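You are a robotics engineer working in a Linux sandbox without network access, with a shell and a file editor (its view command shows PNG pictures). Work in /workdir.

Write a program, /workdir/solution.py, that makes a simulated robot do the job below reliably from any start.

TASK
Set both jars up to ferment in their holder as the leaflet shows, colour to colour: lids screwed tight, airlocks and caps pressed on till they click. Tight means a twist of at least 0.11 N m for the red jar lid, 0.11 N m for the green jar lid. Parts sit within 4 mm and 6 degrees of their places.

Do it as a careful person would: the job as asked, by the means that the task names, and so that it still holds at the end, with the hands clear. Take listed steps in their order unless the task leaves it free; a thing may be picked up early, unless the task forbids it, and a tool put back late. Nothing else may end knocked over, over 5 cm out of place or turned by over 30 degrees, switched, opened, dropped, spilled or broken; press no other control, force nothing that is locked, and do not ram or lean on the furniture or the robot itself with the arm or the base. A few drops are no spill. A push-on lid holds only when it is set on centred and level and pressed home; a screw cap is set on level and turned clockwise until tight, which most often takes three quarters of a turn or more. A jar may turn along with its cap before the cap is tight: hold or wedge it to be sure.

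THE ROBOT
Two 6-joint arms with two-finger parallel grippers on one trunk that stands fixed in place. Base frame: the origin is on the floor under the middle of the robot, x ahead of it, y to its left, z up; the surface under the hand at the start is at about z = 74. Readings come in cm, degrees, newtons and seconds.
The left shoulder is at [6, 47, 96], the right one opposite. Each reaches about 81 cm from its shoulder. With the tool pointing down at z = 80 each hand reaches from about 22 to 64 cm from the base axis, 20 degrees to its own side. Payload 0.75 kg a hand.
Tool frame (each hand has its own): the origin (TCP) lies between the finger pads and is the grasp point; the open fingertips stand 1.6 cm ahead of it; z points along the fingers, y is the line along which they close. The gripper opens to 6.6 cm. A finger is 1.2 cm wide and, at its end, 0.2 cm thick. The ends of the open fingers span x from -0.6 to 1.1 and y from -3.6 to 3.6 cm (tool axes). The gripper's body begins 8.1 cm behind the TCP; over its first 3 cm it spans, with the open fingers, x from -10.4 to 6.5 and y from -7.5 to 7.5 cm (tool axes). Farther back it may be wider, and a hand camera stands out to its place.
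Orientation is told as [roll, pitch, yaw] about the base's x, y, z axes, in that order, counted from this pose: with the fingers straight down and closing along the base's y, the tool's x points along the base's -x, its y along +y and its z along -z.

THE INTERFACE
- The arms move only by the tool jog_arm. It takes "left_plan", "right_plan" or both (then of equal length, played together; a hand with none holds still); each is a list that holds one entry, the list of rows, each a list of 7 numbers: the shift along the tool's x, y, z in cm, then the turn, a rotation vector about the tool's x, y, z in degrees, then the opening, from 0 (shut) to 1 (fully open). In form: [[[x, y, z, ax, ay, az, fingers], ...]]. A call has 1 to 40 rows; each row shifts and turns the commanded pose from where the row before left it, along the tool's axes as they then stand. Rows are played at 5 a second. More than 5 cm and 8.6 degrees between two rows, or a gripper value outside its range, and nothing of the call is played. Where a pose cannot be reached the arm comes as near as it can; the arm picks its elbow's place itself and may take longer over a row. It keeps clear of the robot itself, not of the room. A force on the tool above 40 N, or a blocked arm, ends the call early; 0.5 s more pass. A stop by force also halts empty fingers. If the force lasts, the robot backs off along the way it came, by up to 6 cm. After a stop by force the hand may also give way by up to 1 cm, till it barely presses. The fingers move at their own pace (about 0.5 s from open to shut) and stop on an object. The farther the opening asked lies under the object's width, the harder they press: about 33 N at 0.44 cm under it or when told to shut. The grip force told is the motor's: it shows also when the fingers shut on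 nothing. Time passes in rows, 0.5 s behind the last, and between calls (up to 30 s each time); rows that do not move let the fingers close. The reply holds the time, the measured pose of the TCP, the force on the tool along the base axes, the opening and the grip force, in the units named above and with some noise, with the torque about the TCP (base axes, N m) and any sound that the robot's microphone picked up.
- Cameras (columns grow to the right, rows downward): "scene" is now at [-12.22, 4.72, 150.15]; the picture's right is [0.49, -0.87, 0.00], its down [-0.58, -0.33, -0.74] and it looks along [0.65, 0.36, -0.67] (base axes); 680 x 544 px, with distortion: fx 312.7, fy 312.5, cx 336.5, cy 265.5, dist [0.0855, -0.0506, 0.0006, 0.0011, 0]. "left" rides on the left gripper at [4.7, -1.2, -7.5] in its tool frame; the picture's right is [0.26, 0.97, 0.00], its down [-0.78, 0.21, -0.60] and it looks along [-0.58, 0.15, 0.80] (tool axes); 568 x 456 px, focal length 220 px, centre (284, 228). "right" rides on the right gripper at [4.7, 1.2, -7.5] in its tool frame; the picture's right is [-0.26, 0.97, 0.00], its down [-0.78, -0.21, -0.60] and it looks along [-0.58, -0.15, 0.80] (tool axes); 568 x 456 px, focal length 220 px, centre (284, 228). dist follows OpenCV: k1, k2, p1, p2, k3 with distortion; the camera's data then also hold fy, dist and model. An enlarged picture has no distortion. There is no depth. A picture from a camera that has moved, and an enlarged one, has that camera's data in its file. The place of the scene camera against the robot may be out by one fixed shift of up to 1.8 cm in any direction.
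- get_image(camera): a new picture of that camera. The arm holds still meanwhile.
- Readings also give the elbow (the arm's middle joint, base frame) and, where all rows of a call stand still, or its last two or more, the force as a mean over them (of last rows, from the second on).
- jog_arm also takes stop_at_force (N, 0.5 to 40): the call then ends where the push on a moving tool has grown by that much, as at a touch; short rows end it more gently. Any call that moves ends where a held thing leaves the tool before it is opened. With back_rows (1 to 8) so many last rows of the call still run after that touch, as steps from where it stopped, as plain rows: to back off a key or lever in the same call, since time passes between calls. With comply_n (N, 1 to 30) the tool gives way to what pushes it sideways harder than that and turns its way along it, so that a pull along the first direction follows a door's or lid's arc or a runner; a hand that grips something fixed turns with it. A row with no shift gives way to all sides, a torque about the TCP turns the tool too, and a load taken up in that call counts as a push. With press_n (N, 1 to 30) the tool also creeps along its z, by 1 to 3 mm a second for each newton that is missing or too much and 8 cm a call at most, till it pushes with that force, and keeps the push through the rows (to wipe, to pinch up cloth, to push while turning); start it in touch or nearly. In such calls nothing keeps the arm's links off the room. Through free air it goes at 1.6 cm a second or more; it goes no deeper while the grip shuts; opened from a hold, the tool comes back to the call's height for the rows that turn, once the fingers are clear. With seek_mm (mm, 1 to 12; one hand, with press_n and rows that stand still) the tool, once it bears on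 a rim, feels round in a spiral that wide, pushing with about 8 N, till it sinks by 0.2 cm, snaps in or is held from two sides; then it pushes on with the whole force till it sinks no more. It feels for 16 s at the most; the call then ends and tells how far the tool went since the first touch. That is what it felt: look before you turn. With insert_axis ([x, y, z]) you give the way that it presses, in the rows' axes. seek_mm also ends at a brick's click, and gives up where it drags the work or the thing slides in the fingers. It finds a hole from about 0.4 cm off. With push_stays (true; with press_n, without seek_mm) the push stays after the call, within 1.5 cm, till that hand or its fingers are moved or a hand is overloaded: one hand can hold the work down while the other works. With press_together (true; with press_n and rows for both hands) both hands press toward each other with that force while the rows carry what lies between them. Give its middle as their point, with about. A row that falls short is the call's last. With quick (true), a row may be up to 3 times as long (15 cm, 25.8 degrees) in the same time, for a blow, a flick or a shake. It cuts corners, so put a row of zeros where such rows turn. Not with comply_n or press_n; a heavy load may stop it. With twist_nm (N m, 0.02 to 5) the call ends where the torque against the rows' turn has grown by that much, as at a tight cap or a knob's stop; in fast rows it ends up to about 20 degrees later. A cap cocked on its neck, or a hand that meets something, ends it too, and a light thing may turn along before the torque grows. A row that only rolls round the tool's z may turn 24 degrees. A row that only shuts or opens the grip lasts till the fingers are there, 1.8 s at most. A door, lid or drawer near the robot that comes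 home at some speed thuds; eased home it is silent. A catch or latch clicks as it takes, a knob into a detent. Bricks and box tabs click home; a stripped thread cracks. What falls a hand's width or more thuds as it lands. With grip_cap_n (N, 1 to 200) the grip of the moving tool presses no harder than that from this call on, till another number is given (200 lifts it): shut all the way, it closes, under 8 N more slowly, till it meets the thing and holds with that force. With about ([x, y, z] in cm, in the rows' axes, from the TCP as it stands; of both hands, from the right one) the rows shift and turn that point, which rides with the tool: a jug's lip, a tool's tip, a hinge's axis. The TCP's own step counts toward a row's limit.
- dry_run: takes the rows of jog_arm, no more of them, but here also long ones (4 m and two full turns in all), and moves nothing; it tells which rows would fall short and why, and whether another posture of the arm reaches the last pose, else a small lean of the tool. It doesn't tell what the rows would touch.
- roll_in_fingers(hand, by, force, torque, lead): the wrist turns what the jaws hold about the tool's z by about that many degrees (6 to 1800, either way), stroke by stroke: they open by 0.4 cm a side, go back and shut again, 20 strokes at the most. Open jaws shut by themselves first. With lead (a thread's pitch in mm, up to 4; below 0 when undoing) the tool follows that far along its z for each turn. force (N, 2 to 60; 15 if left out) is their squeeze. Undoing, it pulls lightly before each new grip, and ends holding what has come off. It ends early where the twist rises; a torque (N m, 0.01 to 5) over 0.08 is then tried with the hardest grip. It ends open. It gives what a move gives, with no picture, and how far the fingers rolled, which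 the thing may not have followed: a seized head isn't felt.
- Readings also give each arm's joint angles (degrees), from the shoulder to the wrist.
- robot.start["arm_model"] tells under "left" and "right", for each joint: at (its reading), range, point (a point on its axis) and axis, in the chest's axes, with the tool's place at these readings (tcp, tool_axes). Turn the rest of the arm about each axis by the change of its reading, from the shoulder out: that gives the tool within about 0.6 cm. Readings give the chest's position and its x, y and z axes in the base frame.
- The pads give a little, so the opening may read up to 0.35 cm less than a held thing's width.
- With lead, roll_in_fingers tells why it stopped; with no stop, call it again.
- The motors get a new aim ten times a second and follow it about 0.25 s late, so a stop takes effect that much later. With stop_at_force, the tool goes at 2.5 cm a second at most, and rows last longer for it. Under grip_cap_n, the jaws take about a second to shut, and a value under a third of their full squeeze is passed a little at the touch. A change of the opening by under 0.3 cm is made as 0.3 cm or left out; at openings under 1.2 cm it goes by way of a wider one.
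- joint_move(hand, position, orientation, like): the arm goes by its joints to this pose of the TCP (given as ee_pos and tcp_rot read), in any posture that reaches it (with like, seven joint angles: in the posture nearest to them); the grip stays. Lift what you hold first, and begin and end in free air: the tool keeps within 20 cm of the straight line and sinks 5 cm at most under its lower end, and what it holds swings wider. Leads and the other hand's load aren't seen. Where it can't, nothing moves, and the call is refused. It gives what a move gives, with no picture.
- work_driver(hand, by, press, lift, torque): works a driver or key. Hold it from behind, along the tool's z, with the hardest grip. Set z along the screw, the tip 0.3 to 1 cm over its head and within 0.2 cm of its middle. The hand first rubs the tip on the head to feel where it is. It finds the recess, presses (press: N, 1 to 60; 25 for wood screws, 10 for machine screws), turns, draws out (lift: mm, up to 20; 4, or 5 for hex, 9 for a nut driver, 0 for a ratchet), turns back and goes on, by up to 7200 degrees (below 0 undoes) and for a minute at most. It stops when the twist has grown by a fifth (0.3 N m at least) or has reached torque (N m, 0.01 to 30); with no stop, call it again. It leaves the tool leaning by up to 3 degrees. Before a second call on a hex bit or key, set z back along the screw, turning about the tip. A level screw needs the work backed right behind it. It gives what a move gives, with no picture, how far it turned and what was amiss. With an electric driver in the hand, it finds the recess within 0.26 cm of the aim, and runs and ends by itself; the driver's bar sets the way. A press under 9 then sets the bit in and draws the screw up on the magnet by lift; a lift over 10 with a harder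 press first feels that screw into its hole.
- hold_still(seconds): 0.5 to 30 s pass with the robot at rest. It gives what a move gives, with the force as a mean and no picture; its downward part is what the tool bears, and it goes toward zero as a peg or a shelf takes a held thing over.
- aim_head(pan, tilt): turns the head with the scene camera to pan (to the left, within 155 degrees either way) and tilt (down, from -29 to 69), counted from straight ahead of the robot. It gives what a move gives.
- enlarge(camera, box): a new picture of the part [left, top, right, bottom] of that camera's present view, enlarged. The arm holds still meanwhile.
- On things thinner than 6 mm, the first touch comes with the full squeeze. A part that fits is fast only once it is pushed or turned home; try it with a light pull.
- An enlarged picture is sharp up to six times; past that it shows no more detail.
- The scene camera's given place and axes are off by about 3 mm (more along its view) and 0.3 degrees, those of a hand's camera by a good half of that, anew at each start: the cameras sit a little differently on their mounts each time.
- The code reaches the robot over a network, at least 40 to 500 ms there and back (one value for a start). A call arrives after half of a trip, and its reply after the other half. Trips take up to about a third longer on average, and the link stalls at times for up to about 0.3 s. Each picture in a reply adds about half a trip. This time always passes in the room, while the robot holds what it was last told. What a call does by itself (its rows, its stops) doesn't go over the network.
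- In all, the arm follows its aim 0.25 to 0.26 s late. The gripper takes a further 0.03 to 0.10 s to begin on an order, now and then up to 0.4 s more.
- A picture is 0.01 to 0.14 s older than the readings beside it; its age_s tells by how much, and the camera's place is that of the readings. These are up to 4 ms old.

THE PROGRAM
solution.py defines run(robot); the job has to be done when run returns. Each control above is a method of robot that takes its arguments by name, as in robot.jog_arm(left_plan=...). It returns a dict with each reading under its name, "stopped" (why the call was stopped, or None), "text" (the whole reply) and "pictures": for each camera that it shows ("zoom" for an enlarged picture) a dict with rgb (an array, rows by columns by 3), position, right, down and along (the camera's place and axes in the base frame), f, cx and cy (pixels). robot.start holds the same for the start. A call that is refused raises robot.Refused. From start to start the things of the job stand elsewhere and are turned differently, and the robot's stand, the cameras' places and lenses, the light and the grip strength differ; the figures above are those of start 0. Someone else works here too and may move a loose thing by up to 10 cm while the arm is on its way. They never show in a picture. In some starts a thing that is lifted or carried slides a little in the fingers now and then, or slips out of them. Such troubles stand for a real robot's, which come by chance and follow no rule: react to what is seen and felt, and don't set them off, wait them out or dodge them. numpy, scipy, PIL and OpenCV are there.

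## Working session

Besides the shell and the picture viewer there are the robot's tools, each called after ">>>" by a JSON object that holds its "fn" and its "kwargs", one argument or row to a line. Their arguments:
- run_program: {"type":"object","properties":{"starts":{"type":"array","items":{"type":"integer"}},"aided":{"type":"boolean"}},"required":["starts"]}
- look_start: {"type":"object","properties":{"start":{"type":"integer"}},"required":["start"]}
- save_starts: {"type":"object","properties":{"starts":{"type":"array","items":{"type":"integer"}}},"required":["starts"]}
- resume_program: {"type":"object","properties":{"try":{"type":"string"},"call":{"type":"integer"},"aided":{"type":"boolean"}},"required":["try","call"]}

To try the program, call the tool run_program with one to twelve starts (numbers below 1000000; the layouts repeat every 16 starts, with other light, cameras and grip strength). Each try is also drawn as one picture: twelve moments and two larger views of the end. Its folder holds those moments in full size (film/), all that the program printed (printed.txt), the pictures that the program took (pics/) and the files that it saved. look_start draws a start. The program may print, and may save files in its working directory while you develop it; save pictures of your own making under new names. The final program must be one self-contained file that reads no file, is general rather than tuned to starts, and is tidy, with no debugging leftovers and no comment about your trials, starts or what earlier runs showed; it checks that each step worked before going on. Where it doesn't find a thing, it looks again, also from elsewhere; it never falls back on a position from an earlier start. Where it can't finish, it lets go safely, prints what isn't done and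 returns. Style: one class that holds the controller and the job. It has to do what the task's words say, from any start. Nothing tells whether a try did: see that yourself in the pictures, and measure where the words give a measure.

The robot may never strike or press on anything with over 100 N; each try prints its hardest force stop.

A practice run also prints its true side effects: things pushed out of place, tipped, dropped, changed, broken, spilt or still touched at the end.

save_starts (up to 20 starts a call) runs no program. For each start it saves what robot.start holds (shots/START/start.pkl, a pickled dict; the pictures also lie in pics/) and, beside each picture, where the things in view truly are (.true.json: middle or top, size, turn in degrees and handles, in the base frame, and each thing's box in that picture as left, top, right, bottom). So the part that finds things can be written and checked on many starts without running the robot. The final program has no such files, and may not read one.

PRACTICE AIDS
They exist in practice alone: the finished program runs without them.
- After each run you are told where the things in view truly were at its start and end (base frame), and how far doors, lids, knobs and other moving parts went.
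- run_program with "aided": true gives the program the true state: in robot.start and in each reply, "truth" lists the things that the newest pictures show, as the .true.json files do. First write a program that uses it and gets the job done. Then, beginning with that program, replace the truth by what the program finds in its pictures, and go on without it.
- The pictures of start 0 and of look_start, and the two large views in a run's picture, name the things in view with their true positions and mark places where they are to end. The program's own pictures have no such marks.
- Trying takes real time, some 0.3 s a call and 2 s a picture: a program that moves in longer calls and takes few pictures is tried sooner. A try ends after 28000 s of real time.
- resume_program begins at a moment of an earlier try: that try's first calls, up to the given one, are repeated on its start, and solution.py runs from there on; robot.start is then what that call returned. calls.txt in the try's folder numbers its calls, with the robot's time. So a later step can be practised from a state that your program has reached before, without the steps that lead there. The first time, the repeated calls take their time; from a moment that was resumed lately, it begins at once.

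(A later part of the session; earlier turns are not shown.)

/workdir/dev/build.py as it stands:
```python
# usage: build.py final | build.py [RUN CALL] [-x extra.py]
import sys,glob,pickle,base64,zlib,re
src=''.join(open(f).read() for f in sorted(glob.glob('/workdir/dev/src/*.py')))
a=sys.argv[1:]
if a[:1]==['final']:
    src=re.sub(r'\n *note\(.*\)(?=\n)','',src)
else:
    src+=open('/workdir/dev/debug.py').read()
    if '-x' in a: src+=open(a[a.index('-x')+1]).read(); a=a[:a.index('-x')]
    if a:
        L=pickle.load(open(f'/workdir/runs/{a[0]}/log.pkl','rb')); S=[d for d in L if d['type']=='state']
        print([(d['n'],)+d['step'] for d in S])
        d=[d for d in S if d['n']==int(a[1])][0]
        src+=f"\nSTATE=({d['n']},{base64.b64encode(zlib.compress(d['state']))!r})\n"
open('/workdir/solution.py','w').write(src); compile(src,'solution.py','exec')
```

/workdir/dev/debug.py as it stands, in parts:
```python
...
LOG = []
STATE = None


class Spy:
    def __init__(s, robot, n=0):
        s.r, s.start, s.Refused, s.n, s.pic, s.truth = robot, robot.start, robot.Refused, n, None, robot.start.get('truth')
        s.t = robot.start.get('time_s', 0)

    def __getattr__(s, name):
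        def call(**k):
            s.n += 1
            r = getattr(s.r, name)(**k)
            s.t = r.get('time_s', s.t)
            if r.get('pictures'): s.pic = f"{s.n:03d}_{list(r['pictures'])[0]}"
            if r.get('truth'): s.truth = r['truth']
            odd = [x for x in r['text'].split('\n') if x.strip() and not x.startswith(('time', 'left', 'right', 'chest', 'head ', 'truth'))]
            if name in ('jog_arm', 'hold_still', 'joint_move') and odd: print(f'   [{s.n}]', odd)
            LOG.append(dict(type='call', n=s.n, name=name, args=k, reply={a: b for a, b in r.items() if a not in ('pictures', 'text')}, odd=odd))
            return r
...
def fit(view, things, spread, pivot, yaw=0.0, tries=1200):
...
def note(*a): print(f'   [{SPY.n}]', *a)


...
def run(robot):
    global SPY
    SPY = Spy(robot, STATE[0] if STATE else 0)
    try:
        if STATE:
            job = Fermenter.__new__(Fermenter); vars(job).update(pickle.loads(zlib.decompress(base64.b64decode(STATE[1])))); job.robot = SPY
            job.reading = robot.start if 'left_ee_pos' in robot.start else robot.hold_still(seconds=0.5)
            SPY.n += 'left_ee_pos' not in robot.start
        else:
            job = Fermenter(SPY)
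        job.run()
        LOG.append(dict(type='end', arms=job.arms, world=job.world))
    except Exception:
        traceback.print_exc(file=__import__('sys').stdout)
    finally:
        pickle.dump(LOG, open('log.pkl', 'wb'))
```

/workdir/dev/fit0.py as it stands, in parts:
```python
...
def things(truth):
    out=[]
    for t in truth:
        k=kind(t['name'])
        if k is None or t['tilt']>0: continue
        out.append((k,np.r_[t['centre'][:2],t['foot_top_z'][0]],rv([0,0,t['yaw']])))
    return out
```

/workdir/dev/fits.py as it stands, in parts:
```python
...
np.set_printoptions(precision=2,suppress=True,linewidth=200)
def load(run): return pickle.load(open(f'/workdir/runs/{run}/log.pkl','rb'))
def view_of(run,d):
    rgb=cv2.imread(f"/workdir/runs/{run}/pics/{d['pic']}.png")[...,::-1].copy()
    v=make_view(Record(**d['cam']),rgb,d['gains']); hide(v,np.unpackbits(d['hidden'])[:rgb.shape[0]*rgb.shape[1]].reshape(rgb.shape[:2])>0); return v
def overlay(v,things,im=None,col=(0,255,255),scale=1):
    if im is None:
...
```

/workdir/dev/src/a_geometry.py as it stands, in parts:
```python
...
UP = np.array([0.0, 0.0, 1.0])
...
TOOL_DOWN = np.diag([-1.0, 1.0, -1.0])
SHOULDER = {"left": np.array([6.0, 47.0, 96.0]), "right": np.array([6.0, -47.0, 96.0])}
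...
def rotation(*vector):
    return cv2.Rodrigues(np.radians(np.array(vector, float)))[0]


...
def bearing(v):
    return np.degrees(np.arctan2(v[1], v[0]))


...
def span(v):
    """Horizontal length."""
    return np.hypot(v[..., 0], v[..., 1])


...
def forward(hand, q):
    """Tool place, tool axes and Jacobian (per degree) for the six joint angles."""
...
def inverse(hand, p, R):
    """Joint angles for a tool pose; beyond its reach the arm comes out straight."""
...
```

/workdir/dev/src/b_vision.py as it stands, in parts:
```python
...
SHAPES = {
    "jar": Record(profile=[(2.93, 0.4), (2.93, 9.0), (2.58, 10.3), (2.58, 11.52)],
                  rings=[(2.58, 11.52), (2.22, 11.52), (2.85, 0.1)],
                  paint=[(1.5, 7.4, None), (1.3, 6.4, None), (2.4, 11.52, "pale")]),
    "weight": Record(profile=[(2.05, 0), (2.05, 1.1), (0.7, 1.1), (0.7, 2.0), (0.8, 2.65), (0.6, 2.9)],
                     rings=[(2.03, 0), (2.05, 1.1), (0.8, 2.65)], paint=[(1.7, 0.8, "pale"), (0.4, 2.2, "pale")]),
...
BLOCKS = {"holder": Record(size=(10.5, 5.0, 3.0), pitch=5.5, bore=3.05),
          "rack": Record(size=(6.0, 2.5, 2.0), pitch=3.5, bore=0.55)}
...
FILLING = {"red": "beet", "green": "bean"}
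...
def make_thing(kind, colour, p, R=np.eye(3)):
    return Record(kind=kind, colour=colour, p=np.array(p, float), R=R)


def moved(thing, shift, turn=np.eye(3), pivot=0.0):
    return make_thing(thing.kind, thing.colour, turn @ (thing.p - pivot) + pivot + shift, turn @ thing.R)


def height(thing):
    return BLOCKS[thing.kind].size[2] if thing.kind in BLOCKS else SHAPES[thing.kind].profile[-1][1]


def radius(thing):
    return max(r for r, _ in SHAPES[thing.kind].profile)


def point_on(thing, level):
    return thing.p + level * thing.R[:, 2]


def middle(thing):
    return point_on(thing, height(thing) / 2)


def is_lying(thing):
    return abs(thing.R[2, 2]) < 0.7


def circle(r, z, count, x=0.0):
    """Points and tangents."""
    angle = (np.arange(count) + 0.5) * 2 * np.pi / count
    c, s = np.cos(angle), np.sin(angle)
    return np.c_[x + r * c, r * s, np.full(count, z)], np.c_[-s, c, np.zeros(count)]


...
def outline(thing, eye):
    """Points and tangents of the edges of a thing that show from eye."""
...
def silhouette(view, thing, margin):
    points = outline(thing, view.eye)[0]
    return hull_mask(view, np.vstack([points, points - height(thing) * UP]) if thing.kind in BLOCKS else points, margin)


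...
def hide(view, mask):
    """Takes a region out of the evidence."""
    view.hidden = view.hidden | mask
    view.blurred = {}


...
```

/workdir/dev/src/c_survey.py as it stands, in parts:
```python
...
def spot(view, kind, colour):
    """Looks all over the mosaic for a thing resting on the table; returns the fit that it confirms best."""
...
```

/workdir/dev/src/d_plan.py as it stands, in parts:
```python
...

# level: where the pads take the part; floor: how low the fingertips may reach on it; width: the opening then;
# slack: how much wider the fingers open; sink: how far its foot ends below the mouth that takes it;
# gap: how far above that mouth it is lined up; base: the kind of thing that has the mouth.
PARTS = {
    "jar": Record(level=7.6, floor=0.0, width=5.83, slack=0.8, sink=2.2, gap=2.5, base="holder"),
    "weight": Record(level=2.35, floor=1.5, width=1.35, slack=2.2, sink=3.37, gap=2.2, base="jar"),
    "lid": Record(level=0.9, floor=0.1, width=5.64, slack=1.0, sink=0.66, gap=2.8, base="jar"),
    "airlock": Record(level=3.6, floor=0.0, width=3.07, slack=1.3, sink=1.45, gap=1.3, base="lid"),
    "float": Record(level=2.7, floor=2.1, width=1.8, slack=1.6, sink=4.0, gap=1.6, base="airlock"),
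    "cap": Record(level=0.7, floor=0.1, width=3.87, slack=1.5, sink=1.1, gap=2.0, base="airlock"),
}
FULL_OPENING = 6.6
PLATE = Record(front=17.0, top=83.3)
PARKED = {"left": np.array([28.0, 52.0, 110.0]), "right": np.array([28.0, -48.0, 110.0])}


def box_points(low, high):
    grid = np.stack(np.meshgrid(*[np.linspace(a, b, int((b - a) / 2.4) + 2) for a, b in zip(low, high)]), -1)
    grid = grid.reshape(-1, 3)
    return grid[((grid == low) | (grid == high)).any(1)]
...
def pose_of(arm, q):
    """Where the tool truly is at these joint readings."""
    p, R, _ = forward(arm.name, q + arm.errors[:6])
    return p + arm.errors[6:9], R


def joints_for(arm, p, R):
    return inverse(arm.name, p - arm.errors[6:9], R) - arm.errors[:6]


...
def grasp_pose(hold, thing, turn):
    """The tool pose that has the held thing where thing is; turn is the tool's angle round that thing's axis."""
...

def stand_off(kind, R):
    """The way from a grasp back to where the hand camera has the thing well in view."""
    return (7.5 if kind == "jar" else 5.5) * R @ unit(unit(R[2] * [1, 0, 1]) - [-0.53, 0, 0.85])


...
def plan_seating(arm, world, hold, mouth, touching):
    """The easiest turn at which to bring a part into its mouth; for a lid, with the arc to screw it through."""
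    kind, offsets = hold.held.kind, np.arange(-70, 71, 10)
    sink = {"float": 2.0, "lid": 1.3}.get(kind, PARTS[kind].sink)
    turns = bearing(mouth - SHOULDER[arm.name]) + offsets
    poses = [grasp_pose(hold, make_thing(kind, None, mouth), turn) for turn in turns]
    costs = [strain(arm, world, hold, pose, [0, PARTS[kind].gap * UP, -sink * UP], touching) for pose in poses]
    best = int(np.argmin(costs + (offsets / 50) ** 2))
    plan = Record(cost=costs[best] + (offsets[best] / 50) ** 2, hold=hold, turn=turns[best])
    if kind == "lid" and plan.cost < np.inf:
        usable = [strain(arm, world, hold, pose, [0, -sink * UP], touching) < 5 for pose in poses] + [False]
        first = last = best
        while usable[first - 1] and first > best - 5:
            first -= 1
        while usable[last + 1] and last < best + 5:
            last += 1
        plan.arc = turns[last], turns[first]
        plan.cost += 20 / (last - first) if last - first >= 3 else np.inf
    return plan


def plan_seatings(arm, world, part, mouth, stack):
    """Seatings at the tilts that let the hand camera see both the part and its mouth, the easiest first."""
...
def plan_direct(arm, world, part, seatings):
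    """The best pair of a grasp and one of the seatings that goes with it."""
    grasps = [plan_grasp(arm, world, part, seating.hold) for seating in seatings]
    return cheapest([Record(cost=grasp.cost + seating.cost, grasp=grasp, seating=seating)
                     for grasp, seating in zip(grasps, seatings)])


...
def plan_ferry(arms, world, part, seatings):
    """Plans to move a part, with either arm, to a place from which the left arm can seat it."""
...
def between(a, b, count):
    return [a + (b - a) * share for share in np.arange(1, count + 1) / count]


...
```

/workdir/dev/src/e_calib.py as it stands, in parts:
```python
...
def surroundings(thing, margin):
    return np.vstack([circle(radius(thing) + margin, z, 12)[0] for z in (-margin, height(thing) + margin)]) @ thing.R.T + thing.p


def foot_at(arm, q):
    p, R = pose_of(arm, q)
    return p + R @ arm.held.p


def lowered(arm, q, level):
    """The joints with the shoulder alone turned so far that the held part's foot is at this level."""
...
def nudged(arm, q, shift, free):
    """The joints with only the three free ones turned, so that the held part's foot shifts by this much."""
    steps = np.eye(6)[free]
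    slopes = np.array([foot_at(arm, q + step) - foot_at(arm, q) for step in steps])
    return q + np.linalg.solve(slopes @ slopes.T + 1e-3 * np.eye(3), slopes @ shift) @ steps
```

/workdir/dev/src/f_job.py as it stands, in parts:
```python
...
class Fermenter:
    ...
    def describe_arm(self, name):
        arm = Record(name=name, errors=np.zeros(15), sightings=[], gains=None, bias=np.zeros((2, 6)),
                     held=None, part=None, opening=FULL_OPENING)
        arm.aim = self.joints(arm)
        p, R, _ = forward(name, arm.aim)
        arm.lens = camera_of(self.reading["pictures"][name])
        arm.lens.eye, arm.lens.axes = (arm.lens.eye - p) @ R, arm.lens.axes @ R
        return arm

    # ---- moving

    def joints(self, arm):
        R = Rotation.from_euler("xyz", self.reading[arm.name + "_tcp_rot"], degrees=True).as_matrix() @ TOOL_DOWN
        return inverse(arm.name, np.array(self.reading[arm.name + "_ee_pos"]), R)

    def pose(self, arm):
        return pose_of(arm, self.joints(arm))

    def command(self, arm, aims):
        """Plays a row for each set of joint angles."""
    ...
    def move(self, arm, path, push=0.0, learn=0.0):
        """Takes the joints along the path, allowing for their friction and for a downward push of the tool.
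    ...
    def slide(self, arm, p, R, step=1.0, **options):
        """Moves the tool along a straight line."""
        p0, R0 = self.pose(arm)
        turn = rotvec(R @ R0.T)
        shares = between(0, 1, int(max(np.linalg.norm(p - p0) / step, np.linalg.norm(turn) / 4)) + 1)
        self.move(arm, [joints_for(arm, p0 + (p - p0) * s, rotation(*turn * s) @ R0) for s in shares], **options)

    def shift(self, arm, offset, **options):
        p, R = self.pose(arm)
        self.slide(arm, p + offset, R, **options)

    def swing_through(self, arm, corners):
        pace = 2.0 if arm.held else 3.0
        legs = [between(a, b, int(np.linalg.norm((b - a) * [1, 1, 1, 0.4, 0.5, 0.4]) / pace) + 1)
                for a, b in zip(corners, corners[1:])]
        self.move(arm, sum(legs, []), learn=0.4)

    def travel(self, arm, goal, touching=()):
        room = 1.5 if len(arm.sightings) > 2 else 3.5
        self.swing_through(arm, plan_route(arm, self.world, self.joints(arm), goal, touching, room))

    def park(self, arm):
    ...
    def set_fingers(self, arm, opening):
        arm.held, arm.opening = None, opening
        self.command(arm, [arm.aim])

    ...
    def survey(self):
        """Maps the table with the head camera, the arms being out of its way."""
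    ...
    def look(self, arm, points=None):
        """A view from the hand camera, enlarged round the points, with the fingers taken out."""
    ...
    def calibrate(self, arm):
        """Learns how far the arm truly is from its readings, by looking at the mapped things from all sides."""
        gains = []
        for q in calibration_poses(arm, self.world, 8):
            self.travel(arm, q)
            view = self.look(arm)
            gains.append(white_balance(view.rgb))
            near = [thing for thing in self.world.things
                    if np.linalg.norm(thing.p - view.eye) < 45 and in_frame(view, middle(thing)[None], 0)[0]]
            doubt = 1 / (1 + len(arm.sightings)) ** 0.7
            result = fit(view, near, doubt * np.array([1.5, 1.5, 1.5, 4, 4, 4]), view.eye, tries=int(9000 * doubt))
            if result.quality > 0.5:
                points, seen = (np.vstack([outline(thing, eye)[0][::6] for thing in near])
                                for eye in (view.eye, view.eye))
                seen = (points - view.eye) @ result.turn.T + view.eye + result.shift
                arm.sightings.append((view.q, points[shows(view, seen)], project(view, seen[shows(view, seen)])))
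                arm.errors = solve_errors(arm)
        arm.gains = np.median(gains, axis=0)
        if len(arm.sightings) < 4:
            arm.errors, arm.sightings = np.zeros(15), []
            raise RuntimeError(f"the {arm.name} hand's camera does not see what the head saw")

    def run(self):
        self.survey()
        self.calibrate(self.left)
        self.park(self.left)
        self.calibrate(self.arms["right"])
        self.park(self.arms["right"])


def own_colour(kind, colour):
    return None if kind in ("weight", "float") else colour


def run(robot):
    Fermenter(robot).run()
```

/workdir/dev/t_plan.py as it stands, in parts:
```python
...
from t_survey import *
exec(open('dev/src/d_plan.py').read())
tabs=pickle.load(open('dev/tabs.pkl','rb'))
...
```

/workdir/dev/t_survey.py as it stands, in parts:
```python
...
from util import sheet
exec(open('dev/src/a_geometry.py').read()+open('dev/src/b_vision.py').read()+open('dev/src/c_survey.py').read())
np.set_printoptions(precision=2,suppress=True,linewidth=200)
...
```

```bash
cd /workdir && python - <<'EOF'
import re
s=open('dev/src/f_job.py').read()
a=s.index('    def run(self):'); b=s.index('def own_colour')
s=s[:a]+'''    def find(self, arm, thing):
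        """Looks closely at a thing that should rest in view and puts its place right; returns the correction."""
        view = self.look(arm, surroundings(thing, 1.5))
        result = fit(view, [thing], np.array([0.5, 0.5, 0.15, 0, 0, 4 * is_lying(thing)]), middle(thing))
        if result.quality < 0.55:
            raise RuntimeError(f"the {name_of(thing)} is not where it was")
        thing.p, thing.R = result.thing.p, result.thing.R
        return np.linalg.norm(result.shift)

    def measure(self, colour):
        """Finds, in one picture, how the held part sits in the fingers and where the mouth for it is."""
        arm, base = self.left, self.base(colour)
        held = placed(arm.held, *self.pose(arm))
        rim = self.mouth(colour) + circle(radius(base) + 0.8 if base.kind in SHAPES else 5.5, -0.8, 12)[0]
        view = self.look(arm, np.vstack([surroundings(held, 0.6), rim]))
        p, R = pose_of(arm, view.q)
        yaw = bearing(R[:, 1]) - 90
        result = fit(view, [placed(arm.held, p, R)], np.array([0.3, 0.15, 0.3, 1.5, 3, 0]), p + R[:, 2], yaw)
        if result.quality < 0.45:
            raise RuntimeError(f"the {name_of(held)} does not sit in the fingers as it should")
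        arm.held = placed(result.thing, -p @ R, R.T)
        hide(view, silhouette(view, result.thing, 4))
        result = fit(view, [base], np.array([0.4, 0.4, 0.2, 0.5, 0.5, base.kind == "holder"]), self.mouth(colour))
        if result.quality < 0.45:
            raise RuntimeError(f"the {name_of(base)} is not where it was")
        for thing in self.stacks[colour] or [base]:
            thing.p = thing.p + result.shift
        return view.q

    # ---- the stacks

    def base(self, colour):
        """The thing whose mouth takes the next part of this colour."""
        kind = PARTS[list(PARTS)[len(self.stacks[colour])]].base
        return next(thing for thing in [self.holder] + self.stacks[colour] if thing.kind == kind)

    def mouth(self, colour):
        return mouth_of(self.base(colour), colour)

    # ---- handling

    def pick(self, part, grasp):
        arm, kind = grasp.arm, PARTS[part.kind]
        self.set_fingers(arm, grasp.hold.opening)
        p, R = aim_at(grasp, part)
        back = stand_off(part.kind, R)
        self.travel(arm, joints_for(arm, p + back, R))
        if self.find(arm, part) > 0.6:
            self.slide(arm, aim_at(grasp, part)[0] + back, R)
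            self.find(arm, part)
        p, R = aim_at(grasp, part)
        self.slide(arm, p + 0.3 * back, R, learn=0.5)
        self.slide(arm, p, R, step=0.4, learn=0.3)
        note("grasp error", self.pose(arm)[0] - p, "force", self.reading[arm.name + "_ft_force"])
        p, R = self.pose(arm)
        arm.held, arm.part = placed(part, -p @ R, R.T), part
        arm.held.p[1] = 0.0
        self.command(arm, [arm.aim])
        note("width", self.reading[arm.name + "_opening"])
        if abs(self.reading[arm.name + "_opening"] - kind.width) > 0.45:
            self.set_fingers(arm, grasp.hold.opening)
            self.shift(arm, back)
            raise RuntimeError(f"the fingers missed the {name_of(part)}")
        self.world.things = [thing for thing in self.world.things if thing is not part]
        self.shift(arm, 3 * UP)

    def put_down(self, arm, spot, release):
        """Sets the held part on the table."""
        part, hold = arm.part, Record(tilt=release.hold.tilt, held=arm.held)
        p, R = grasp_pose(hold, spot, release.turn)
        self.travel(arm, joints_for(arm, p + 2.5 * UP, R))
        self.slide(arm, p - 0.1 * UP, R, step=0.4)
        self.let_go(arm, release.hold.opening)
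        part.p, part.R = spot.p, spot.R
        self.world.things.append(part)
        self.shift(arm, stand_off(part.kind, R))

    def let_go(self, arm, opening):
        self.move(arm, [self.joints(arm)])
        self.set_fingers(arm, opening)

    def ferry(self, part, plan):
        arm = plan.grasp.arm
        if arm is not self.left:
            self.park(self.left)
            if not arm.sightings:
                self.calibrate(arm)
        self.pick(part, plan.grasp)
        self.put_down(arm, plan.spot, plan.release)
        self.find(arm, part)
        if arm is not self.left:
            self.park(arm)

    def hover(self, colour, seating):
        """The joints from which the shoulder alone lowers the held part, upright, into its mouth."""
        arm, mouth = self.left, self.mouth(colour)
        kind = PARTS[arm.held.kind]
        entry = make_thing(arm.held.kind, None, mouth - kind.entry * UP)
        q = joints_for(arm, *grasp_pose(Record(tilt=seating.hold.tilt, held=arm.held), entry, seating.turn))
        return lowered(arm, q, mouth[2] + kind.gap)

    def line_up(self, colour, seating):
        """Moves the held part until the picture shows it square over its mouth."""
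        arm = self.left
        for attempt in range(10):
            q = self.measure(colour)
            entry = self.mouth(colour) - PARTS[arm.held.kind].entry * UP
            landing = lowered(arm, q, entry[2])
            miss = entry - foot_at(arm, landing)
            lean = np.degrees(span(pose_of(arm, landing)[1] @ arm.held.R[:, 2]))
            note("miss", miss, "lean %.1f" % lean, "gap %.2f" % (foot_at(arm, q)[2] - self.mouth(colour)[2]))
            if span(miss) < 0.04 + 0.008 * attempt and lean < 2:
                return
            if span(miss) > 0.3 or lean >= 2:
                goal = self.hover(colour, seating)
            else:
                goal = nudged(arm, landing, miss, [1, 3, 4])
                goal[1] = q[1]
            self.move(arm, between(q, goal, 3))
        raise RuntimeError(f"the {name_of(arm.held)} does not line up")

    def depth(self, colour):
        """How far the held part's foot is below its mouth."""
        return self.mouth(colour)[2] - foot_at(self.left, self.joints(self.left))[2]

    def insert(self, colour):
        """Lowers the lined-up part gently; tells whether it went in."""
        arm, kind = self.left, PARTS[self.left.held.kind]
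        q, first = self.joints(arm), min(kind.entry + 0.6, kind.reach + 0.15)
        self.move(arm, between(q, lowered(arm, q, self.mouth(colour)[2] - first), 10))
        note("entered %.2f of %.2f" % (self.depth(colour), first), "force", self.reading["left_ft_force"])
        if self.depth(colour) < first - 0.35:
            return False
        if kind.reach > first:
            self.shift(arm, (self.depth(colour) - kind.reach - 0.1) * UP, step=0.3)
            note("sunk %.2f of %.2f" % (self.depth(colour), kind.reach), "force", self.reading["left_ft_force"])
        return self.depth(colour) > kind.reach - 0.4

    def press_home(self, colour):
        """Pushes the held part straight down, harder and harder, until it clicks."""
        arm, self.clicked = self.left, False
        start, R = self.pose(arm)
        for push in (4, 8, 12, 16, 20, 24):
            self.slide(arm, np.r_[start[:2], self.pose(arm)[0][2] - 0.1], R, push=push)
            note("push", push, "depth %.2f" % self.depth(colour), self.pose(arm)[0] - start, self.reading["left_ft_force"])
            if self.clicked:
                return

    def screw(self, colour, seating):
        """Turns the lid clockwise, stroke by stroke, pressing on it so that the jar stays put."""
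        arm, turn, turned = self.left, seating.turn, 0.0
        hold, foot = Record(tilt=seating.hold.tilt, held=arm.held), foot_at(arm, self.joints(arm))
        foot[2] = self.mouth(colour)[2] - PARTS["lid"].sink

        def arc(start, end):
            lid = make_thing("lid", None, foot - min(turned / 900, 0.6) * UP)
            return [joints_for(arm, *grasp_pose(hold, lid, at)) for at in between(start, end, int(abs(end - start) / 6) + 1)]

        while turned < 760:
            self.move(arm, arc(turn, seating.arc[1]), push=5 if turned < 400 else 12)
            turned += turn - seating.arc[1]
            note("turned %.0f depth %.2f" % (turned, self.depth(colour)), self.reading["left_torque"], self.reading["left_ft_force"], self.reading["left_opening"])
            if turned < 760:
                self.let_go(arm, FULL_OPENING)
                self.move(arm, arc(seating.arc[1], seating.arc[0]))
                arm.held, turn = hold.held, seating.arc[0]
                self.command(arm, [arm.aim])

    def seat(self, colour, seating):
        arm, part = self.left, self.left.part
        self.travel(arm, self.hover(colour, seating), self.stacks[colour] + [self.holder])
        for _ in range(4):
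            self.line_up(colour, seating)
            if self.insert(colour):
                break
            self.shift(arm, (self.depth(colour) + 0.6) * UP, step=0.4)
            self.move(arm, between(self.joints(arm), self.hover(colour, seating), 4))
        else:
            raise RuntimeError(f"the {name_of(part)} does not go in")
        if part.kind == "lid":
            self.screw(colour, seating)
        elif part.kind in ("airlock", "cap"):
            self.press_home(colour)
        self.let_go(arm, min(PARTS[part.kind].width + PARTS[part.kind].release, FULL_OPENING))
        part.p, part.R = self.mouth(colour) - PARTS[part.kind].seated * UP, np.eye(3)
        self.world.things.append(part)
        self.shift(arm, 2.5 * UP, step=0.6)
        self.set_fingers(arm, FULL_OPENING)
        self.shift(arm, stand_off(part.kind, self.pose(arm)[1]) - 1.5 * UP)
        self.confirm(colour, part)
        self.loose = [thing for thing in self.loose if thing is not part]
        self.stacks[colour].append(part)

    def confirm(self, colour, part):
        view = self.look(self.left, surroundings(part, 2.5))
        result = fit(view, [part], np.array([0.3, 0.3, 0.3, 3, 3, 0]), middle(part))
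        hide(view, silhouette(view, result.thing, 3))
        fit(view, [self.base(colour)], np.array([0.3, 0.3, 0.3, 1, 1, 0]), self.mouth(colour))

    def install(self, kind, colour):
        """Fetches the next part of this colour, by way of a handier place if need be, and seats it."""
        parts = [thing for thing in self.loose if thing.kind == kind and thing.colour == own_colour(kind, colour)]
        if not parts:
            raise RuntimeError(f"no {kind} for the {colour} jar is to be seen")
        seatings = plan_seatings(self.left, self.world, parts[0], self.mouth(colour), self.stacks[colour] + [self.holder])
        if not seatings:
            raise RuntimeError(f"the arm cannot bring the {kind} to the {colour} jar")
        plan, part = min(((plan_direct(self.left, self.world, part, seatings), part) for part in parts),
                         key=lambda option: option[0].cost)
        if plan.cost > seatings[0].cost + 7:
            detour = plan_ferry(self.arms, self.world, part, seatings)
            if detour.cost < plan.cost:
                self.ferry(part, detour)
                plan = plan_direct(self.left, self.world, part, seatings)
        if plan.cost == np.inf:
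            raise RuntimeError(f"neither hand can get at the {name_of(part)}")
        note("tilt", plan.seating.hold.tilt, "cost %.1f" % plan.cost)
        self.pick(part, plan.grasp)
        self.seat(colour, plan.seating)

    def run(self):
        if not self.world:
            self.survey()
            self.calibrate(self.left)
        order = sorted(FILLING, key=lambda colour: -span(mouth_of(self.holder, colour) - SHOULDER["left"]))
        for step, kind in enumerate(PARTS):
            for colour in order:
                if len(self.stacks[colour]) == step:
                    self.install(kind, colour)
        self.park(self.left)


'''+s[b:]
s=s.replace('''def own_colour(kind, colour):
    return None if kind in ("weight", "float") else colour


''','')
s=s.replace('''        arm.aim = self.joints(arm)
        p, R, _ = forward(name, arm.aim)
''','''        p, R, _ = forward(name, self.joints(arm))
''').replace('''        return arm

    # ---- moving
''','''        return arm

    # ---- moving

    def take_over(self, arm):
        """Makes the arm's command the pose in which it stands."""
        arm.aim = self.joints(arm)
        self.reading = self.robot.joint_move(hand=arm.name, position=self.reading[arm.name + "_ee_pos"],
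                                             orientation=self.reading[arm.name + "_tcp_rot"])
''').replace('''        if not self.world:
            self.survey()''','''        if not self.world:
            for arm in self.arms.values():
                self.take_over(arm)
            self.survey()''').replace('''                points, seen = (np.vstack([outline(thing, eye)[0][::6] for thing in near])
                                for eye in (view.eye, view.eye))
''','''                points = np.vstack([outline(thing, view.eye)[0][::6] for thing in near])
''').replace("pace = 2.0 if arm.held else 3.0","pace = 2.5 if arm.held else 4.0")
open('dev/src/f_job.py','w').write(s)

s=open('dev/src/d_plan.py').read()
a=s.index('# level: where the pads'); b=s.index('FULL_OPENING = 6.6')
s=s[:a]+'''# level: where the pads take the part; floor: how low the fingertips may reach on it; width: the opening then;
# slack, release: how much wider the fingers open to take it and to let go of it; base: the kind of thing whose
# mouth takes it; gap: how far above that mouth its foot is lined up; and how far below the mouth its foot is
# at the narrow place (entry), when the hand has lowered it (reach) and in the end (seated).
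PARTS = {
    "jar": Record(level=7.6, floor=0.0, width=5.83, slack=0.8, release=0.8,
                  base="holder", gap=2.5, entry=0.0, reach=2.2, seated=2.2),
    "weight": Record(level=2.35, floor=1.5, width=1.35, slack=2.2, release=0.8,
                     base="jar", gap=2.2, entry=0.0, reach=3.1, seated=3.37),
    "lid": Record(level=0.9, floor=0.1, width=5.64, slack=1.0, release=1.0,
                  base="jar", gap=2.8, entry=0.0, reach=0.66, seated=1.27),
    "airlock": Record(level=3.6, floor=0.0, width=3.07, slack=1.3, release=1.5,
                      base="lid", gap=1.3, entry=0.0, reach=0.6, seated=1.45),
    "float": Record(level=2.7, floor=2.1, width=1.8, slack=1.6, release=1.0,
                    base="airlock", gap=1.6, entry=1.05, reach=1.55, seated=4.0),
    "cap": Record(level=0.7, floor=0.1, width=3.87, slack=1.5, release=1.5,
                  base="airlock", gap=2.0, entry=0.0, reach=0.3, seated=1.1),
}
'''+s[b:]
s=s.replace('''    sink = {"float": 2.0, "lid": 1.3}.get(kind, PARTS[kind].sink)
''','''    sink = PARTS[kind].reach if kind == "float" else PARTS[kind].seated
''')
s=s.replace('''def stand_off(kind, R):''','''def aim_at(grasp, thing):
    p, R = grasp_pose(grasp.hold, thing, grasp.turn)
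    return p + grasp.aside * R[:, 1], R


def mouth_of(base, colour):
    if base.kind == "holder":
        return point_on(base, height(base)) + BLOCKS["holder"].pitch * base.R[:, 0] * (1 if colour == "green" else -1)
    return point_on(base, height(base))


def stand_off(kind, R):''')
open('dev/src/d_plan.py','w').write(s)

s=open('dev/src/b_vision.py').read()
s=s.replace('''def height(thing):''','''def placed(thing, p, R):
    """The thing, given in the frame with this origin and these axes."""
    return moved(thing, p, R)


def own_colour(kind, colour):
    return None if kind in ("weight", "float") else colour


def name_of(thing):
    return f"{thing.colour} {thing.kind}" if thing.colour else thing.kind


def height(thing):''')
open('dev/src/b_vision.py','w').write(s)

s=open('dev/debug.py').read()
s=s.replace("STATE = None\n","STATE = None\nTRACE = open('trace.txt', 'w')\ndef trace(*a): print(*a, file=TRACE, flush=True)\n")
s=re.sub(r"print\((f'   \[|f\"   \[|f\"\[|'   errors)",r"trace(\1",s)
s=s.replace('''s.pic = f"{s.n:03d}_{list(r['pictures'])[0]}"''','s.pic += 1').replace('robot.Refused, n, None,','robot.Refused, n, -1,')
s=s.replace("        pickle.dump(LOG,","        LOG.append(dict(type='pics', count=SPY.pic + 1))\n        pickle.dump(LOG,")
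open('dev/debug.py','w').write(s)
s=open('dev/fits.py').read()
s=s.replace('''def load(run): return pickle.load(open(f'/workdir/runs/{run}/log.pkl','rb'))''','''PICS={}
def load(run):
    L=pickle.load(open(f'/workdir/runs/{run}/log.pkl','rb'))
    PICS[run]=sorted(glob.glob(f'/workdir/runs/{run}/pics/*.png'),key=lambda f:int(f.split('/')[-1].split('_')[0]))[-L[-1]['count']:]
    return L''').replace('''f"/workdir/runs/{run}/pics/{d['pic']}.png"''',"PICS[run][d['pic']]")
open('dev/fits.py','w').write(s)
EOF
python dev/build.py
```

```text
(no output)
```

>>> {"fn": "run_program", "kwargs": {
  "starts": [0],
  "aided": true
}}

```text
start 0: the program ran to its end; ended at 153 s after 43 calls; force stops 0; side effects: none; picture: runs/022_start0/film.png
truly, at the start (base frame, cm): jar holder middle [44.5, 27.3, 75.5], turned -4.0 degrees; beet jar middle [51.8, 39.1, 79.7], turned -13.0 degrees; glass weight middle [32.9, 43.2, 75.4], turned 143.0 degrees; airlock float middle [38.7, 13.2, 75.6], turned 77.0 degrees; bean jar middle [56.4, 54.3, 79.7], turned 40.0 degrees; glass weight middle [40.5, 46.8, 75.4], turned 112.0 degrees; airlock float middle [49.3, 4.3, 75.6], turned -167.0 degrees; red jar lid middle [51.3, 11.2, 75.4], turned -27.0 degrees; red airlock middle [42.4, -5.7, 75.6], turned -78.0 degrees; red airlock cap middle [28.0, 31.7, 74.6], turned 139.0 degrees; green jar lid middle [46.5, 55.3, 75.4], turned 165.0 degrees; green airlock middle [26.2, 18.7, 75.6], turned 67.0 degrees; green airlock cap middle [30.4, 5.5, 74.6], turned 119.0 degrees; drying block middle [40.1, 2.3, 75.0], turned -71.0 degrees; square slider middle [41.0, 66.5, 75.5], turned -96.0 degrees; hub nut middle [31.5, 68.0, 74.8], turned 0.0 degrees
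truly, at the end (base frame, cm): jar holder middle [44.5, 27.3, 75.5], turned -4.0 degrees; beet jar middle [51.8, 39.1, 79.7], turned -13.0 degrees; glass weight middle [32.9, 43.2, 75.4], turned 143.0 degrees; airlock float middle [38.7, 13.2, 75.6], turned 77.0 degrees; bean jar middle [56.4, 54.3, 79.7], turned 40.0 degrees; glass weight middle [40.5, 46.8, 75.4], turned 112.0 degrees; airlock float middle [49.3, 4.3, 75.6], turned -167.0 degrees; red jar lid middle [51.3, 11.2, 75.4], turned -27.0 degrees; red airlock middle [42.4, -5.7, 75.6], turned -78.0 degrees; red airlock cap middle [28.0, 31.7, 74.6], turned 139.0 degrees; green jar lid middle [46.5, 55.3, 75.4], turned 165.0 degrees; green airlock middle [26.2, 18.7, 75.6], turned 67.0 degrees; green airlock cap middle [30.4, 5.5, 74.6], turned 119.0 degrees; drying block middle [40.1, 2.3, 75.0], turned -71.0 degrees; leaflet middle [71.0, 26.3, 87.3], turned -98.0 degrees
Traceback (most recent call last):
  File "solution.py", line 1419, in run
    job.run()
    ~~~~~~~^^
  File "solution.py", line 1333, in run
    self.install(kind, colour)
    ~~~~~~~~~~~~^^^^^^^^^^^^^^
  File "solution.py", line 1399, in outer
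    return inner(self, *a, **k)
  File "solution.py", line 1320, in install
    self.pick(part, plan.grasp)
    ~~~~~~~~~^^^^^^^^^^^^^^^^^^
  File "solution.py", line 1399, in outer
    return inner(self, *a, **k)
  File "solution.py", line 1150, in pick
    if self.find(arm, part) > 0.6:
       ~~~~~~~~~^^^^^^^^^^^
  File "solution.py", line 1108, in find
    raise RuntimeError(f"the {name_of(thing)} is not where it was")
RuntimeError: the green jar is not where it was
```

```bash
cd /workdir; cat runs/022_start0/trace.txt
```

```text
[2] t2 cpu0 survey
[13] t21 cpu5 calibrate left
   [16] fit holderx7 q0.78 shift [ 0.54 -0.1  -0.14] turn [-0.4  0.1 -0.8]
   [20] fit holderx5 q0.87 shift [ 0.26 -0.32 -0.04] turn [0.3 0.3 0.1]
   [24] fit lidx6 q0.83 shift [0.35 0.09 0.15] turn [-0.3 -0.4 -0.3]
   [26] fit holderx4 q0.72 shift [ 0.03 -0.11  0.05] turn [ 0.  -0.1 -0.3]
   [29] fit airlockx3 q0.88 shift [ 0.14 -0.05 -0.16] turn [-0.1  0.2  0.3]
   [32] fit lidx4 q0.87 shift [ 0.06  0.08 -0.1 ] turn [-0.1  0.3 -0.1]
   [35] fit lidx4 q0.88 shift [-0.    0.15 -0.11] turn [-0.2  0.  -0.1]
   [38] fit lidx7 q0.89 shift [0.26 0.11 0.13] turn [ 0.1  0.1 -0. ]
   errors [ 0.4   0.23  0.15  0.02  0.4   0.32 -1.01  0.08  0.2  -0.21 -0.02  0.08  0.04 -0.03  0.01] gains [1.12 1.16 1.24] bias [-0.72  0.61  0.23  0.   -0.07 -0.25  0.5  -0.2  -0.48  0.55 -0.35  0.28]
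[38] t131 cpu8 install jar green
   [38] tilt 25 cost 0.4
[38] t131 cpu9 pick jar 
   [43] fit jarx1 q0.00 shift [0. 0. 0.] turn [0. 0. 0.]
```

```bash
cd /workdir && cat > dev/tmp.py <<'EOF'
from fits import *
L=load('022_start0'); last=None
def q_of(r,h='left'): return inverse(h,np.array(r[h+'_ee_pos']),Rotation.from_euler('xyz',r[h+'_tcp_rot'],degrees=True).as_matrix()@TOOL_DOWN)
p=R=None
for d in L:
    if d['type']=='call' and d['name']=='joint_move' and d['args']['hand']=='left':
        p=np.array(d['args']['position']); R=Rotation.from_euler('xyz',d['args']['orientation'],degrees=True).as_matrix()@TOOL_DOWN
    if d['type']=='call' and 'left_plan' in d['args']:
        H=[]
        for row in d['args']['left_plan'][0]:
            p=p+R@row[:3]; R=R@rotation(*row[3:6]); H.append(inverse('left',p,R))
        last=q_of(d['reply']); cmd=H[-1]; way=H[-2]-H[-3] if len(H)>2 else 0
        print(d['n'],len(H),d['reply']['time_s'],'q',last.round(0),'lag',last-cmd,'step',np.round(way,1),d['odd'])
    if d['type']=='fit': print('     pic-reading',d['cam']['q']-last)
EOF
cd dev && python tmp.py; python fits.py 022_start0 'i>4' 4
```

```text
3 11 5.4 q [ 13. -25. 107.  -0.  98.   0.] lag [-0.15  1.07  0.03 -0.   -0.29  0.19] step [ 3.  -1.5  0.6  0.   1.9 -0.8] []
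14 40 38.9 q [-52. -29. 132. -27.  77.  56.] lag [ 0.3   1.03 -0.3   0.55  0.27 -0.23] step [-1.7 -0.1  0.7 -0.7 -0.6  1.5] []
15 34 46.6 q [-107.  -32.  153.  -50.   58.  104.] lag [ 0.33  0.91 -0.19  0.25 -0.07 -0.09] step [0. 0. 0. 0. 0. 0.] []
     pic-reading [-0.56  0.   -0.12  0.18  0.55  0.27]
17 40 56.9 q [-42. -35. 155. -18.  67.  23.] lag [-0.73  0.65 -0.04 -0.17 -0.33  0.51] step [ 1.7 -0.1  0.   0.8  0.2 -2.1] []
18 38 58.4 q [-40. -35. 155. -17.  67.  21.] lag [-65.09   3.59  -1.64 -31.2   -8.57  79.5 ] step [ 1.7 -0.1  0.   0.8  0.2 -2.1] []
19 32 65.8 q [-68. -70. 163. -45.  78.  30.] lag [-145.47  -29.1     4.41  -84.86   -4.04  152.29] step [0. 0. 0. 0. 0. 0.] []
     pic-reading [-2.58  0.2   0.05 -0.32  1.68  2.09]
21 40 70.4 q [-52. -50. 160. -23.  68.  19.] lag [-19.39  13.25  -0.96   1.78 -11.8   27.26] step [-2.7 -0.5  0.1 -1.6 -0.1  2.9] []
22 40 79.4 q [-53. -32. 143.  -0.  50. -24.] lag [ -5.92   7.66  -4.52   1.07 -11.57   7.63] step [ 0.8  1.2 -0.5  1.7 -0.6 -2.4] []
23 22 84.8 q [-37. -13. 131.  41.  42. -79.] lag [-5.8   4.15 -6.31  7.82 -6.31  0.35] step [-0.  0.  0. -0. -0.  0.] []
     pic-reading [-0.13 -0.3   0.21  0.05 -0.24  0.12]
25 25 91.7 q [ 25.  -6. 133.  46.  41. -76.] lag [-7.54  0.5   5.55 14.1  -5.42 -1.64] step [ 0.  0.  0.  0.  0. -0.] []
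     pic-reading [ 0.17 -0.13  0.1   0.    0.14 -0.08]
27 40 101.7 q [-13.  23.  80.  32.  63. -61.] lag [-2.4   1.64 -5.62  8.24 -1.54  1.97] step [-1.   0.8 -1.4 -0.6  0.7  0.4] []
28 26 107.2 q [-35.  55.  16.  14.  94. -48.] lag [  0.69  14.13 -36.39   5.83  14.04   5.85] step [0. 0. 0. 0. 0. 0.] []
     pic-reading [-0.11 -1.57  2.98 -0.11 -1.59 -0.21]
30 40 109.3 q [-36.  55.  15.  14.  94. -48.] lag [-17.88  25.05 -47.72   9.4   18.38 -31.49] step [ 0.6 -0.8  1.6 -0.3 -0.6  1.1] []
31 17 113.7 q [-26.  49.  39.   9.  80. -36.] lag [-17.58  30.09 -48.16   9.79  13.64 -35.66] step [0. 0. 0. 0. 0. 0.] []
     pic-reading [-0.1  -0.31  0.5  -0.05 -0.32  0.09]
33 40 117.7 q [-35.  60.  11.  13.  94. -47.] lag [ 13.1   22.42 -44.21  20.97  25.14 -59.02] step [-1.2 -0.5  0.9 -1.  -0.6  2.6] []
34 18 122.3 q [-39.  13.  96.  22.  49. -40.] lag [ 27.84 -17.75  26.57  45.74  -9.55 -94.54] step [0. 0. 0. 0. 0. 0.] []
     pic-reading [-0.15 -0.24  0.2  -0.15 -0.12  0.27]
36 40 129.6 q [-22.  60.  11.  31. 112. -79.] lag [ 11.59  52.74 -92.47  28.3   63.61 -78.61] step [ 0.5 -0.4  0.8 -1.9 -0.1  3.9] []
37 20 131.0 q [-22.  58.  14.  30. 109. -78.] lag [   3.35   58.23 -103.03   61.09   62.48 -147.88] step [0. 0. 0. 0. 0. 0.] []
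     pic-reading [-0.07 -1.96  3.72 -0.28 -1.67 -0.81]
39 1 133.8 q [-22.  58.  15.  30. 109. -78.] lag [   3.38   58.06 -102.69   61.06   62.3  -147.9 ] step 0 []
40 40 142.8 q [ -42.   21.   70.   -2.  108. -156.] lag [ -19.05  -20.01   27.18  -15.21   15.57 -118.23] step [ 0.1  1.  -1.9  1.1  1.1 -2.7] []
41 40 145.4 q [ -44.   20.   71.   -7.  113. -175.] lag [ -32.99  -18.68   20.38  -19.27   33.38 -138.98] step [ 0.4 -0.7  1.5 -0.7 -1.2  1.7] []
42 40 151.8 q [ -44.   59.   11.   18.  125. -114.] lag [ -48.36   45.8   -96.12   32.38   91.29 -142.91] step [0. 0. 0. 0. 0. 0.] []
     pic-reading [-0.03 -3.95  7.78 -0.53 -3.91 -1.3 ]
```

View /workdir/pics/a.png

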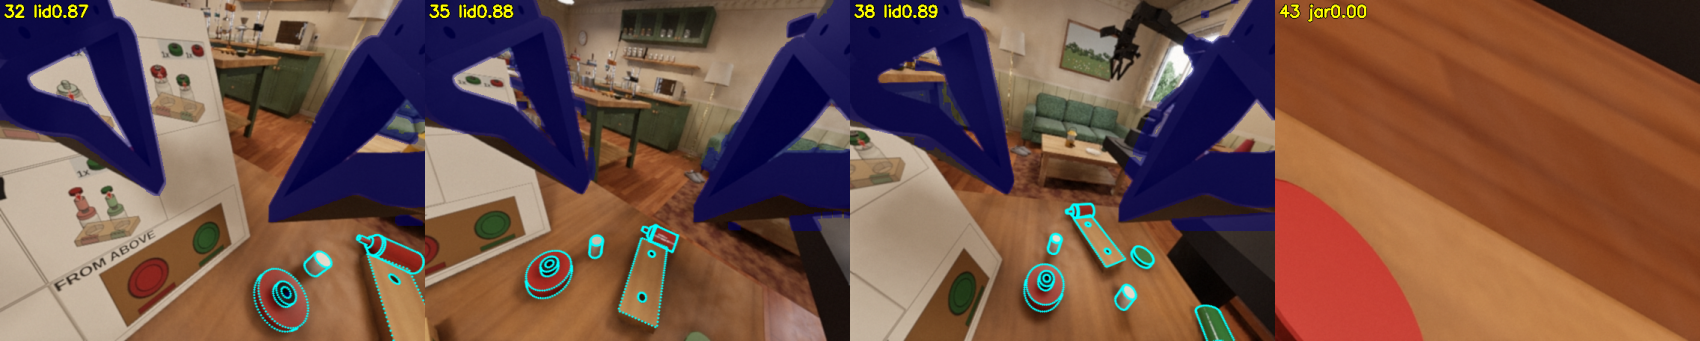

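```bash
cd /workdir/dev && python - <<'EOF'
from fits import *
L=load('022_start0')
for d in L:
    if d['type']=='call' and d['n'] in(17,18,19,21,28,30,41):
        r=d['reply']; print(d['n'],{k:v for k,v in r.items() if not k.startswith(('right','truth','chest'))})
for run in ('021_start0','021_start5','021_start9','021_start12'):
    print(run,[(d['n'],k,v) for d in pickle.load(open(f'../runs/{run}/log.pkl','rb')) if d['type']=='call' for k,v in d['reply'].items() if 'short' in k or 'note' in k])
EOF
```

```text
17 {'stopped': None, 'time_s': 56.9, 'left_ee_pos': [18.49, 43.33, 89.84], 'left_tcp_rot': [17.2, 1.1, -26.8], 'left_ft_force': [1.8, -2.1, -0.4], 'left_torque': [-0.08, -0.13, -0.06], 'left_opening': 6.6, 'left_finger_force': 0.0, 'left_joint angles': [42.0, -34.9, 0.0, 155.1, -17.8, 66.5, 23.1], 'left_elbow': [-3.09, 55.21, 123.98], "left joints allow a turn about the tool's z of": [0.0, -50.0], 'head pan, tilt': [15.0, 50.1]}
18 {'stopped': None, 'time_s': 58.4, 'left_ee_pos': [18.29, 43.64, 89.8], 'left_tcp_rot': [16.5, 2.1, -26.6], 'left_ft_force': [2.3, -3.0, 1.5], 'left_torque': [0.02, -0.04, 0.02], 'left_opening': 6.6, 'left_finger_force': 0.0, 'left_joint angles': [40.0, -35.2, 0.0, 155.2, -16.9, 66.9, 20.7], 'left_elbow': [-3.49, 55.01, 124.0], 'left hand out of reach, approached as far as the arm can': "row 3 (row 3: the arm would meet the robot's body; short by 0.3 cm and 1.0 degrees)", "left joints allow a turn about the tool's z of": [0.0, -50.0], 'head pan, tilt': [15.0, 50.1]}
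19 {'stopped': None, 'time_s': 65.8, 'left_ee_pos': [21.64, 45.39, 96.67], 'left_tcp_rot': [39.2, -26.3, -54.1], 'left_ft_force': [2.6, -1.9, 1.2], 'left_mean force': [1.88, -1.9, 1.44], 'left_torque': [-0.12, 0.0, -0.1], 'left_opening': 6.6, 'left_finger_force': 0.1, 'left_joint angles': [67.7, -70.4, 0.0, 162.6, -45.3, 77.8, 29.1], 'left_elbow': [-4.01, 71.31, 111.68], "left joints allow a turn about the tool's z of": [20.0, -70.0], 'head pan, tilt': [15.0, 50.1]}
21 {'stopped': None, 'time_s': 70.4, 'left_ee_pos': [17.96, 43.3, 90.84], 'left_tcp_rot': [20.0, -7.3, -42.3], 'left_ft_force': [-1.4, 3.2, -1.3], 'left_torque': [-0.04, -0.1, -0.08], 'left_opening': 6.6, 'left_finger_force': 0.1, 'left_joint angles': [51.9, -49.7, 0.0, 160.1, -22.7, 67.5, 19.2], 'left_elbow': [-5.7, 61.99, 119.99], 'left hand out of reach, approached as far as the arm can': "row 12 (row 12: the arm would meet the robot's body; short by 0.3 cm and 1.0 degrees)", "left joints allow a turn about the tool's z of": [0.0, -40.0], 'head pan, tilt': [15.0, 50.1]}
28 {'stopped': None, 'time_s': 107.2, 'left_ee_pos': [53.2, 7.54, 99.4], 'left_tcp_rot': [2.6, -20.0, -86.6], 'left_ft_force': [-3.9, 2.4, -1.3], 'left_torque': [-0.13, -0.09, 0.02], 'left_opening': 6.6, 'left_finger_force': 0.1, 'left_joint angles': [35.5, 55.2, 0.0, 15.5, 13.8, 94.3, -47.9], 'left_elbow': [28.8, 30.7, 108.21], 'left hand out of reach, approached as far as the arm can': 'row 23 (row 23: the arm is stretched; short by 0.4 cm and 0.0 degrees)', "left joints allow a turn about the tool's z of": [120.0, -220.0], 'head pan, tilt': [15.0, 50.1]}
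30 {'stopped': None, 'time_s': 109.3, 'left_ee_pos': [53.22, 7.49, 99.51], 'left_tcp_rot': [2.8, -20.1, -86.6], 'left_ft_force': [-0.7, 1.5, 0.4], 'left_torque': [-0.06, -0.02, -0.02], 'left_opening': 6.6, 'left_finger_force': 0.0, 'left_joint angles': [35.5, 56.0, 0.0, 13.7, 13.7, 95.0, -47.6], 'left_elbow': [29.01, 30.61, 107.82], 'left hand out of reach, approached as far as the arm can': 'row 1 (row 1: the arm is stretched; short by 1.0 cm and 1.0 degrees)', "left joints allow a turn about the tool's z of": [120.0, -220.0], 'head pan, tilt': [15.0, 50.1]}
41 {'stopped': None, 'time_s': 145.4, 'left_ee_pos': [34.76, 22.39, 103.37], 'left_tcp_rot': [-9.7, -23.4, 144.2], 'left_ft_force': [4.3, -5.1, 1.3], 'left_torque': [0.03, 0.03, 0.03], 'left_opening': 6.6, 'left_finger_force': 0.1, 'left_joint angles': [44.0, 20.3, 0.0, 71.0, -7.0, 113.0, -175.3], 'left_elbow': [17.5, 35.89, 122.09], 'left hand out of reach, approached as far as the arm can': 'row 8 (row 8: joint 6 at its end (1 is at the shoulder); short by 0.3 cm and 3.0 degrees)', "left joints allow a turn about the tool's z of": [0.0, -350.0], 'head pan, tilt': [15.0, 50.1]}
021_start0 []
021_start5 []
021_start9 []
021_start12 []
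```

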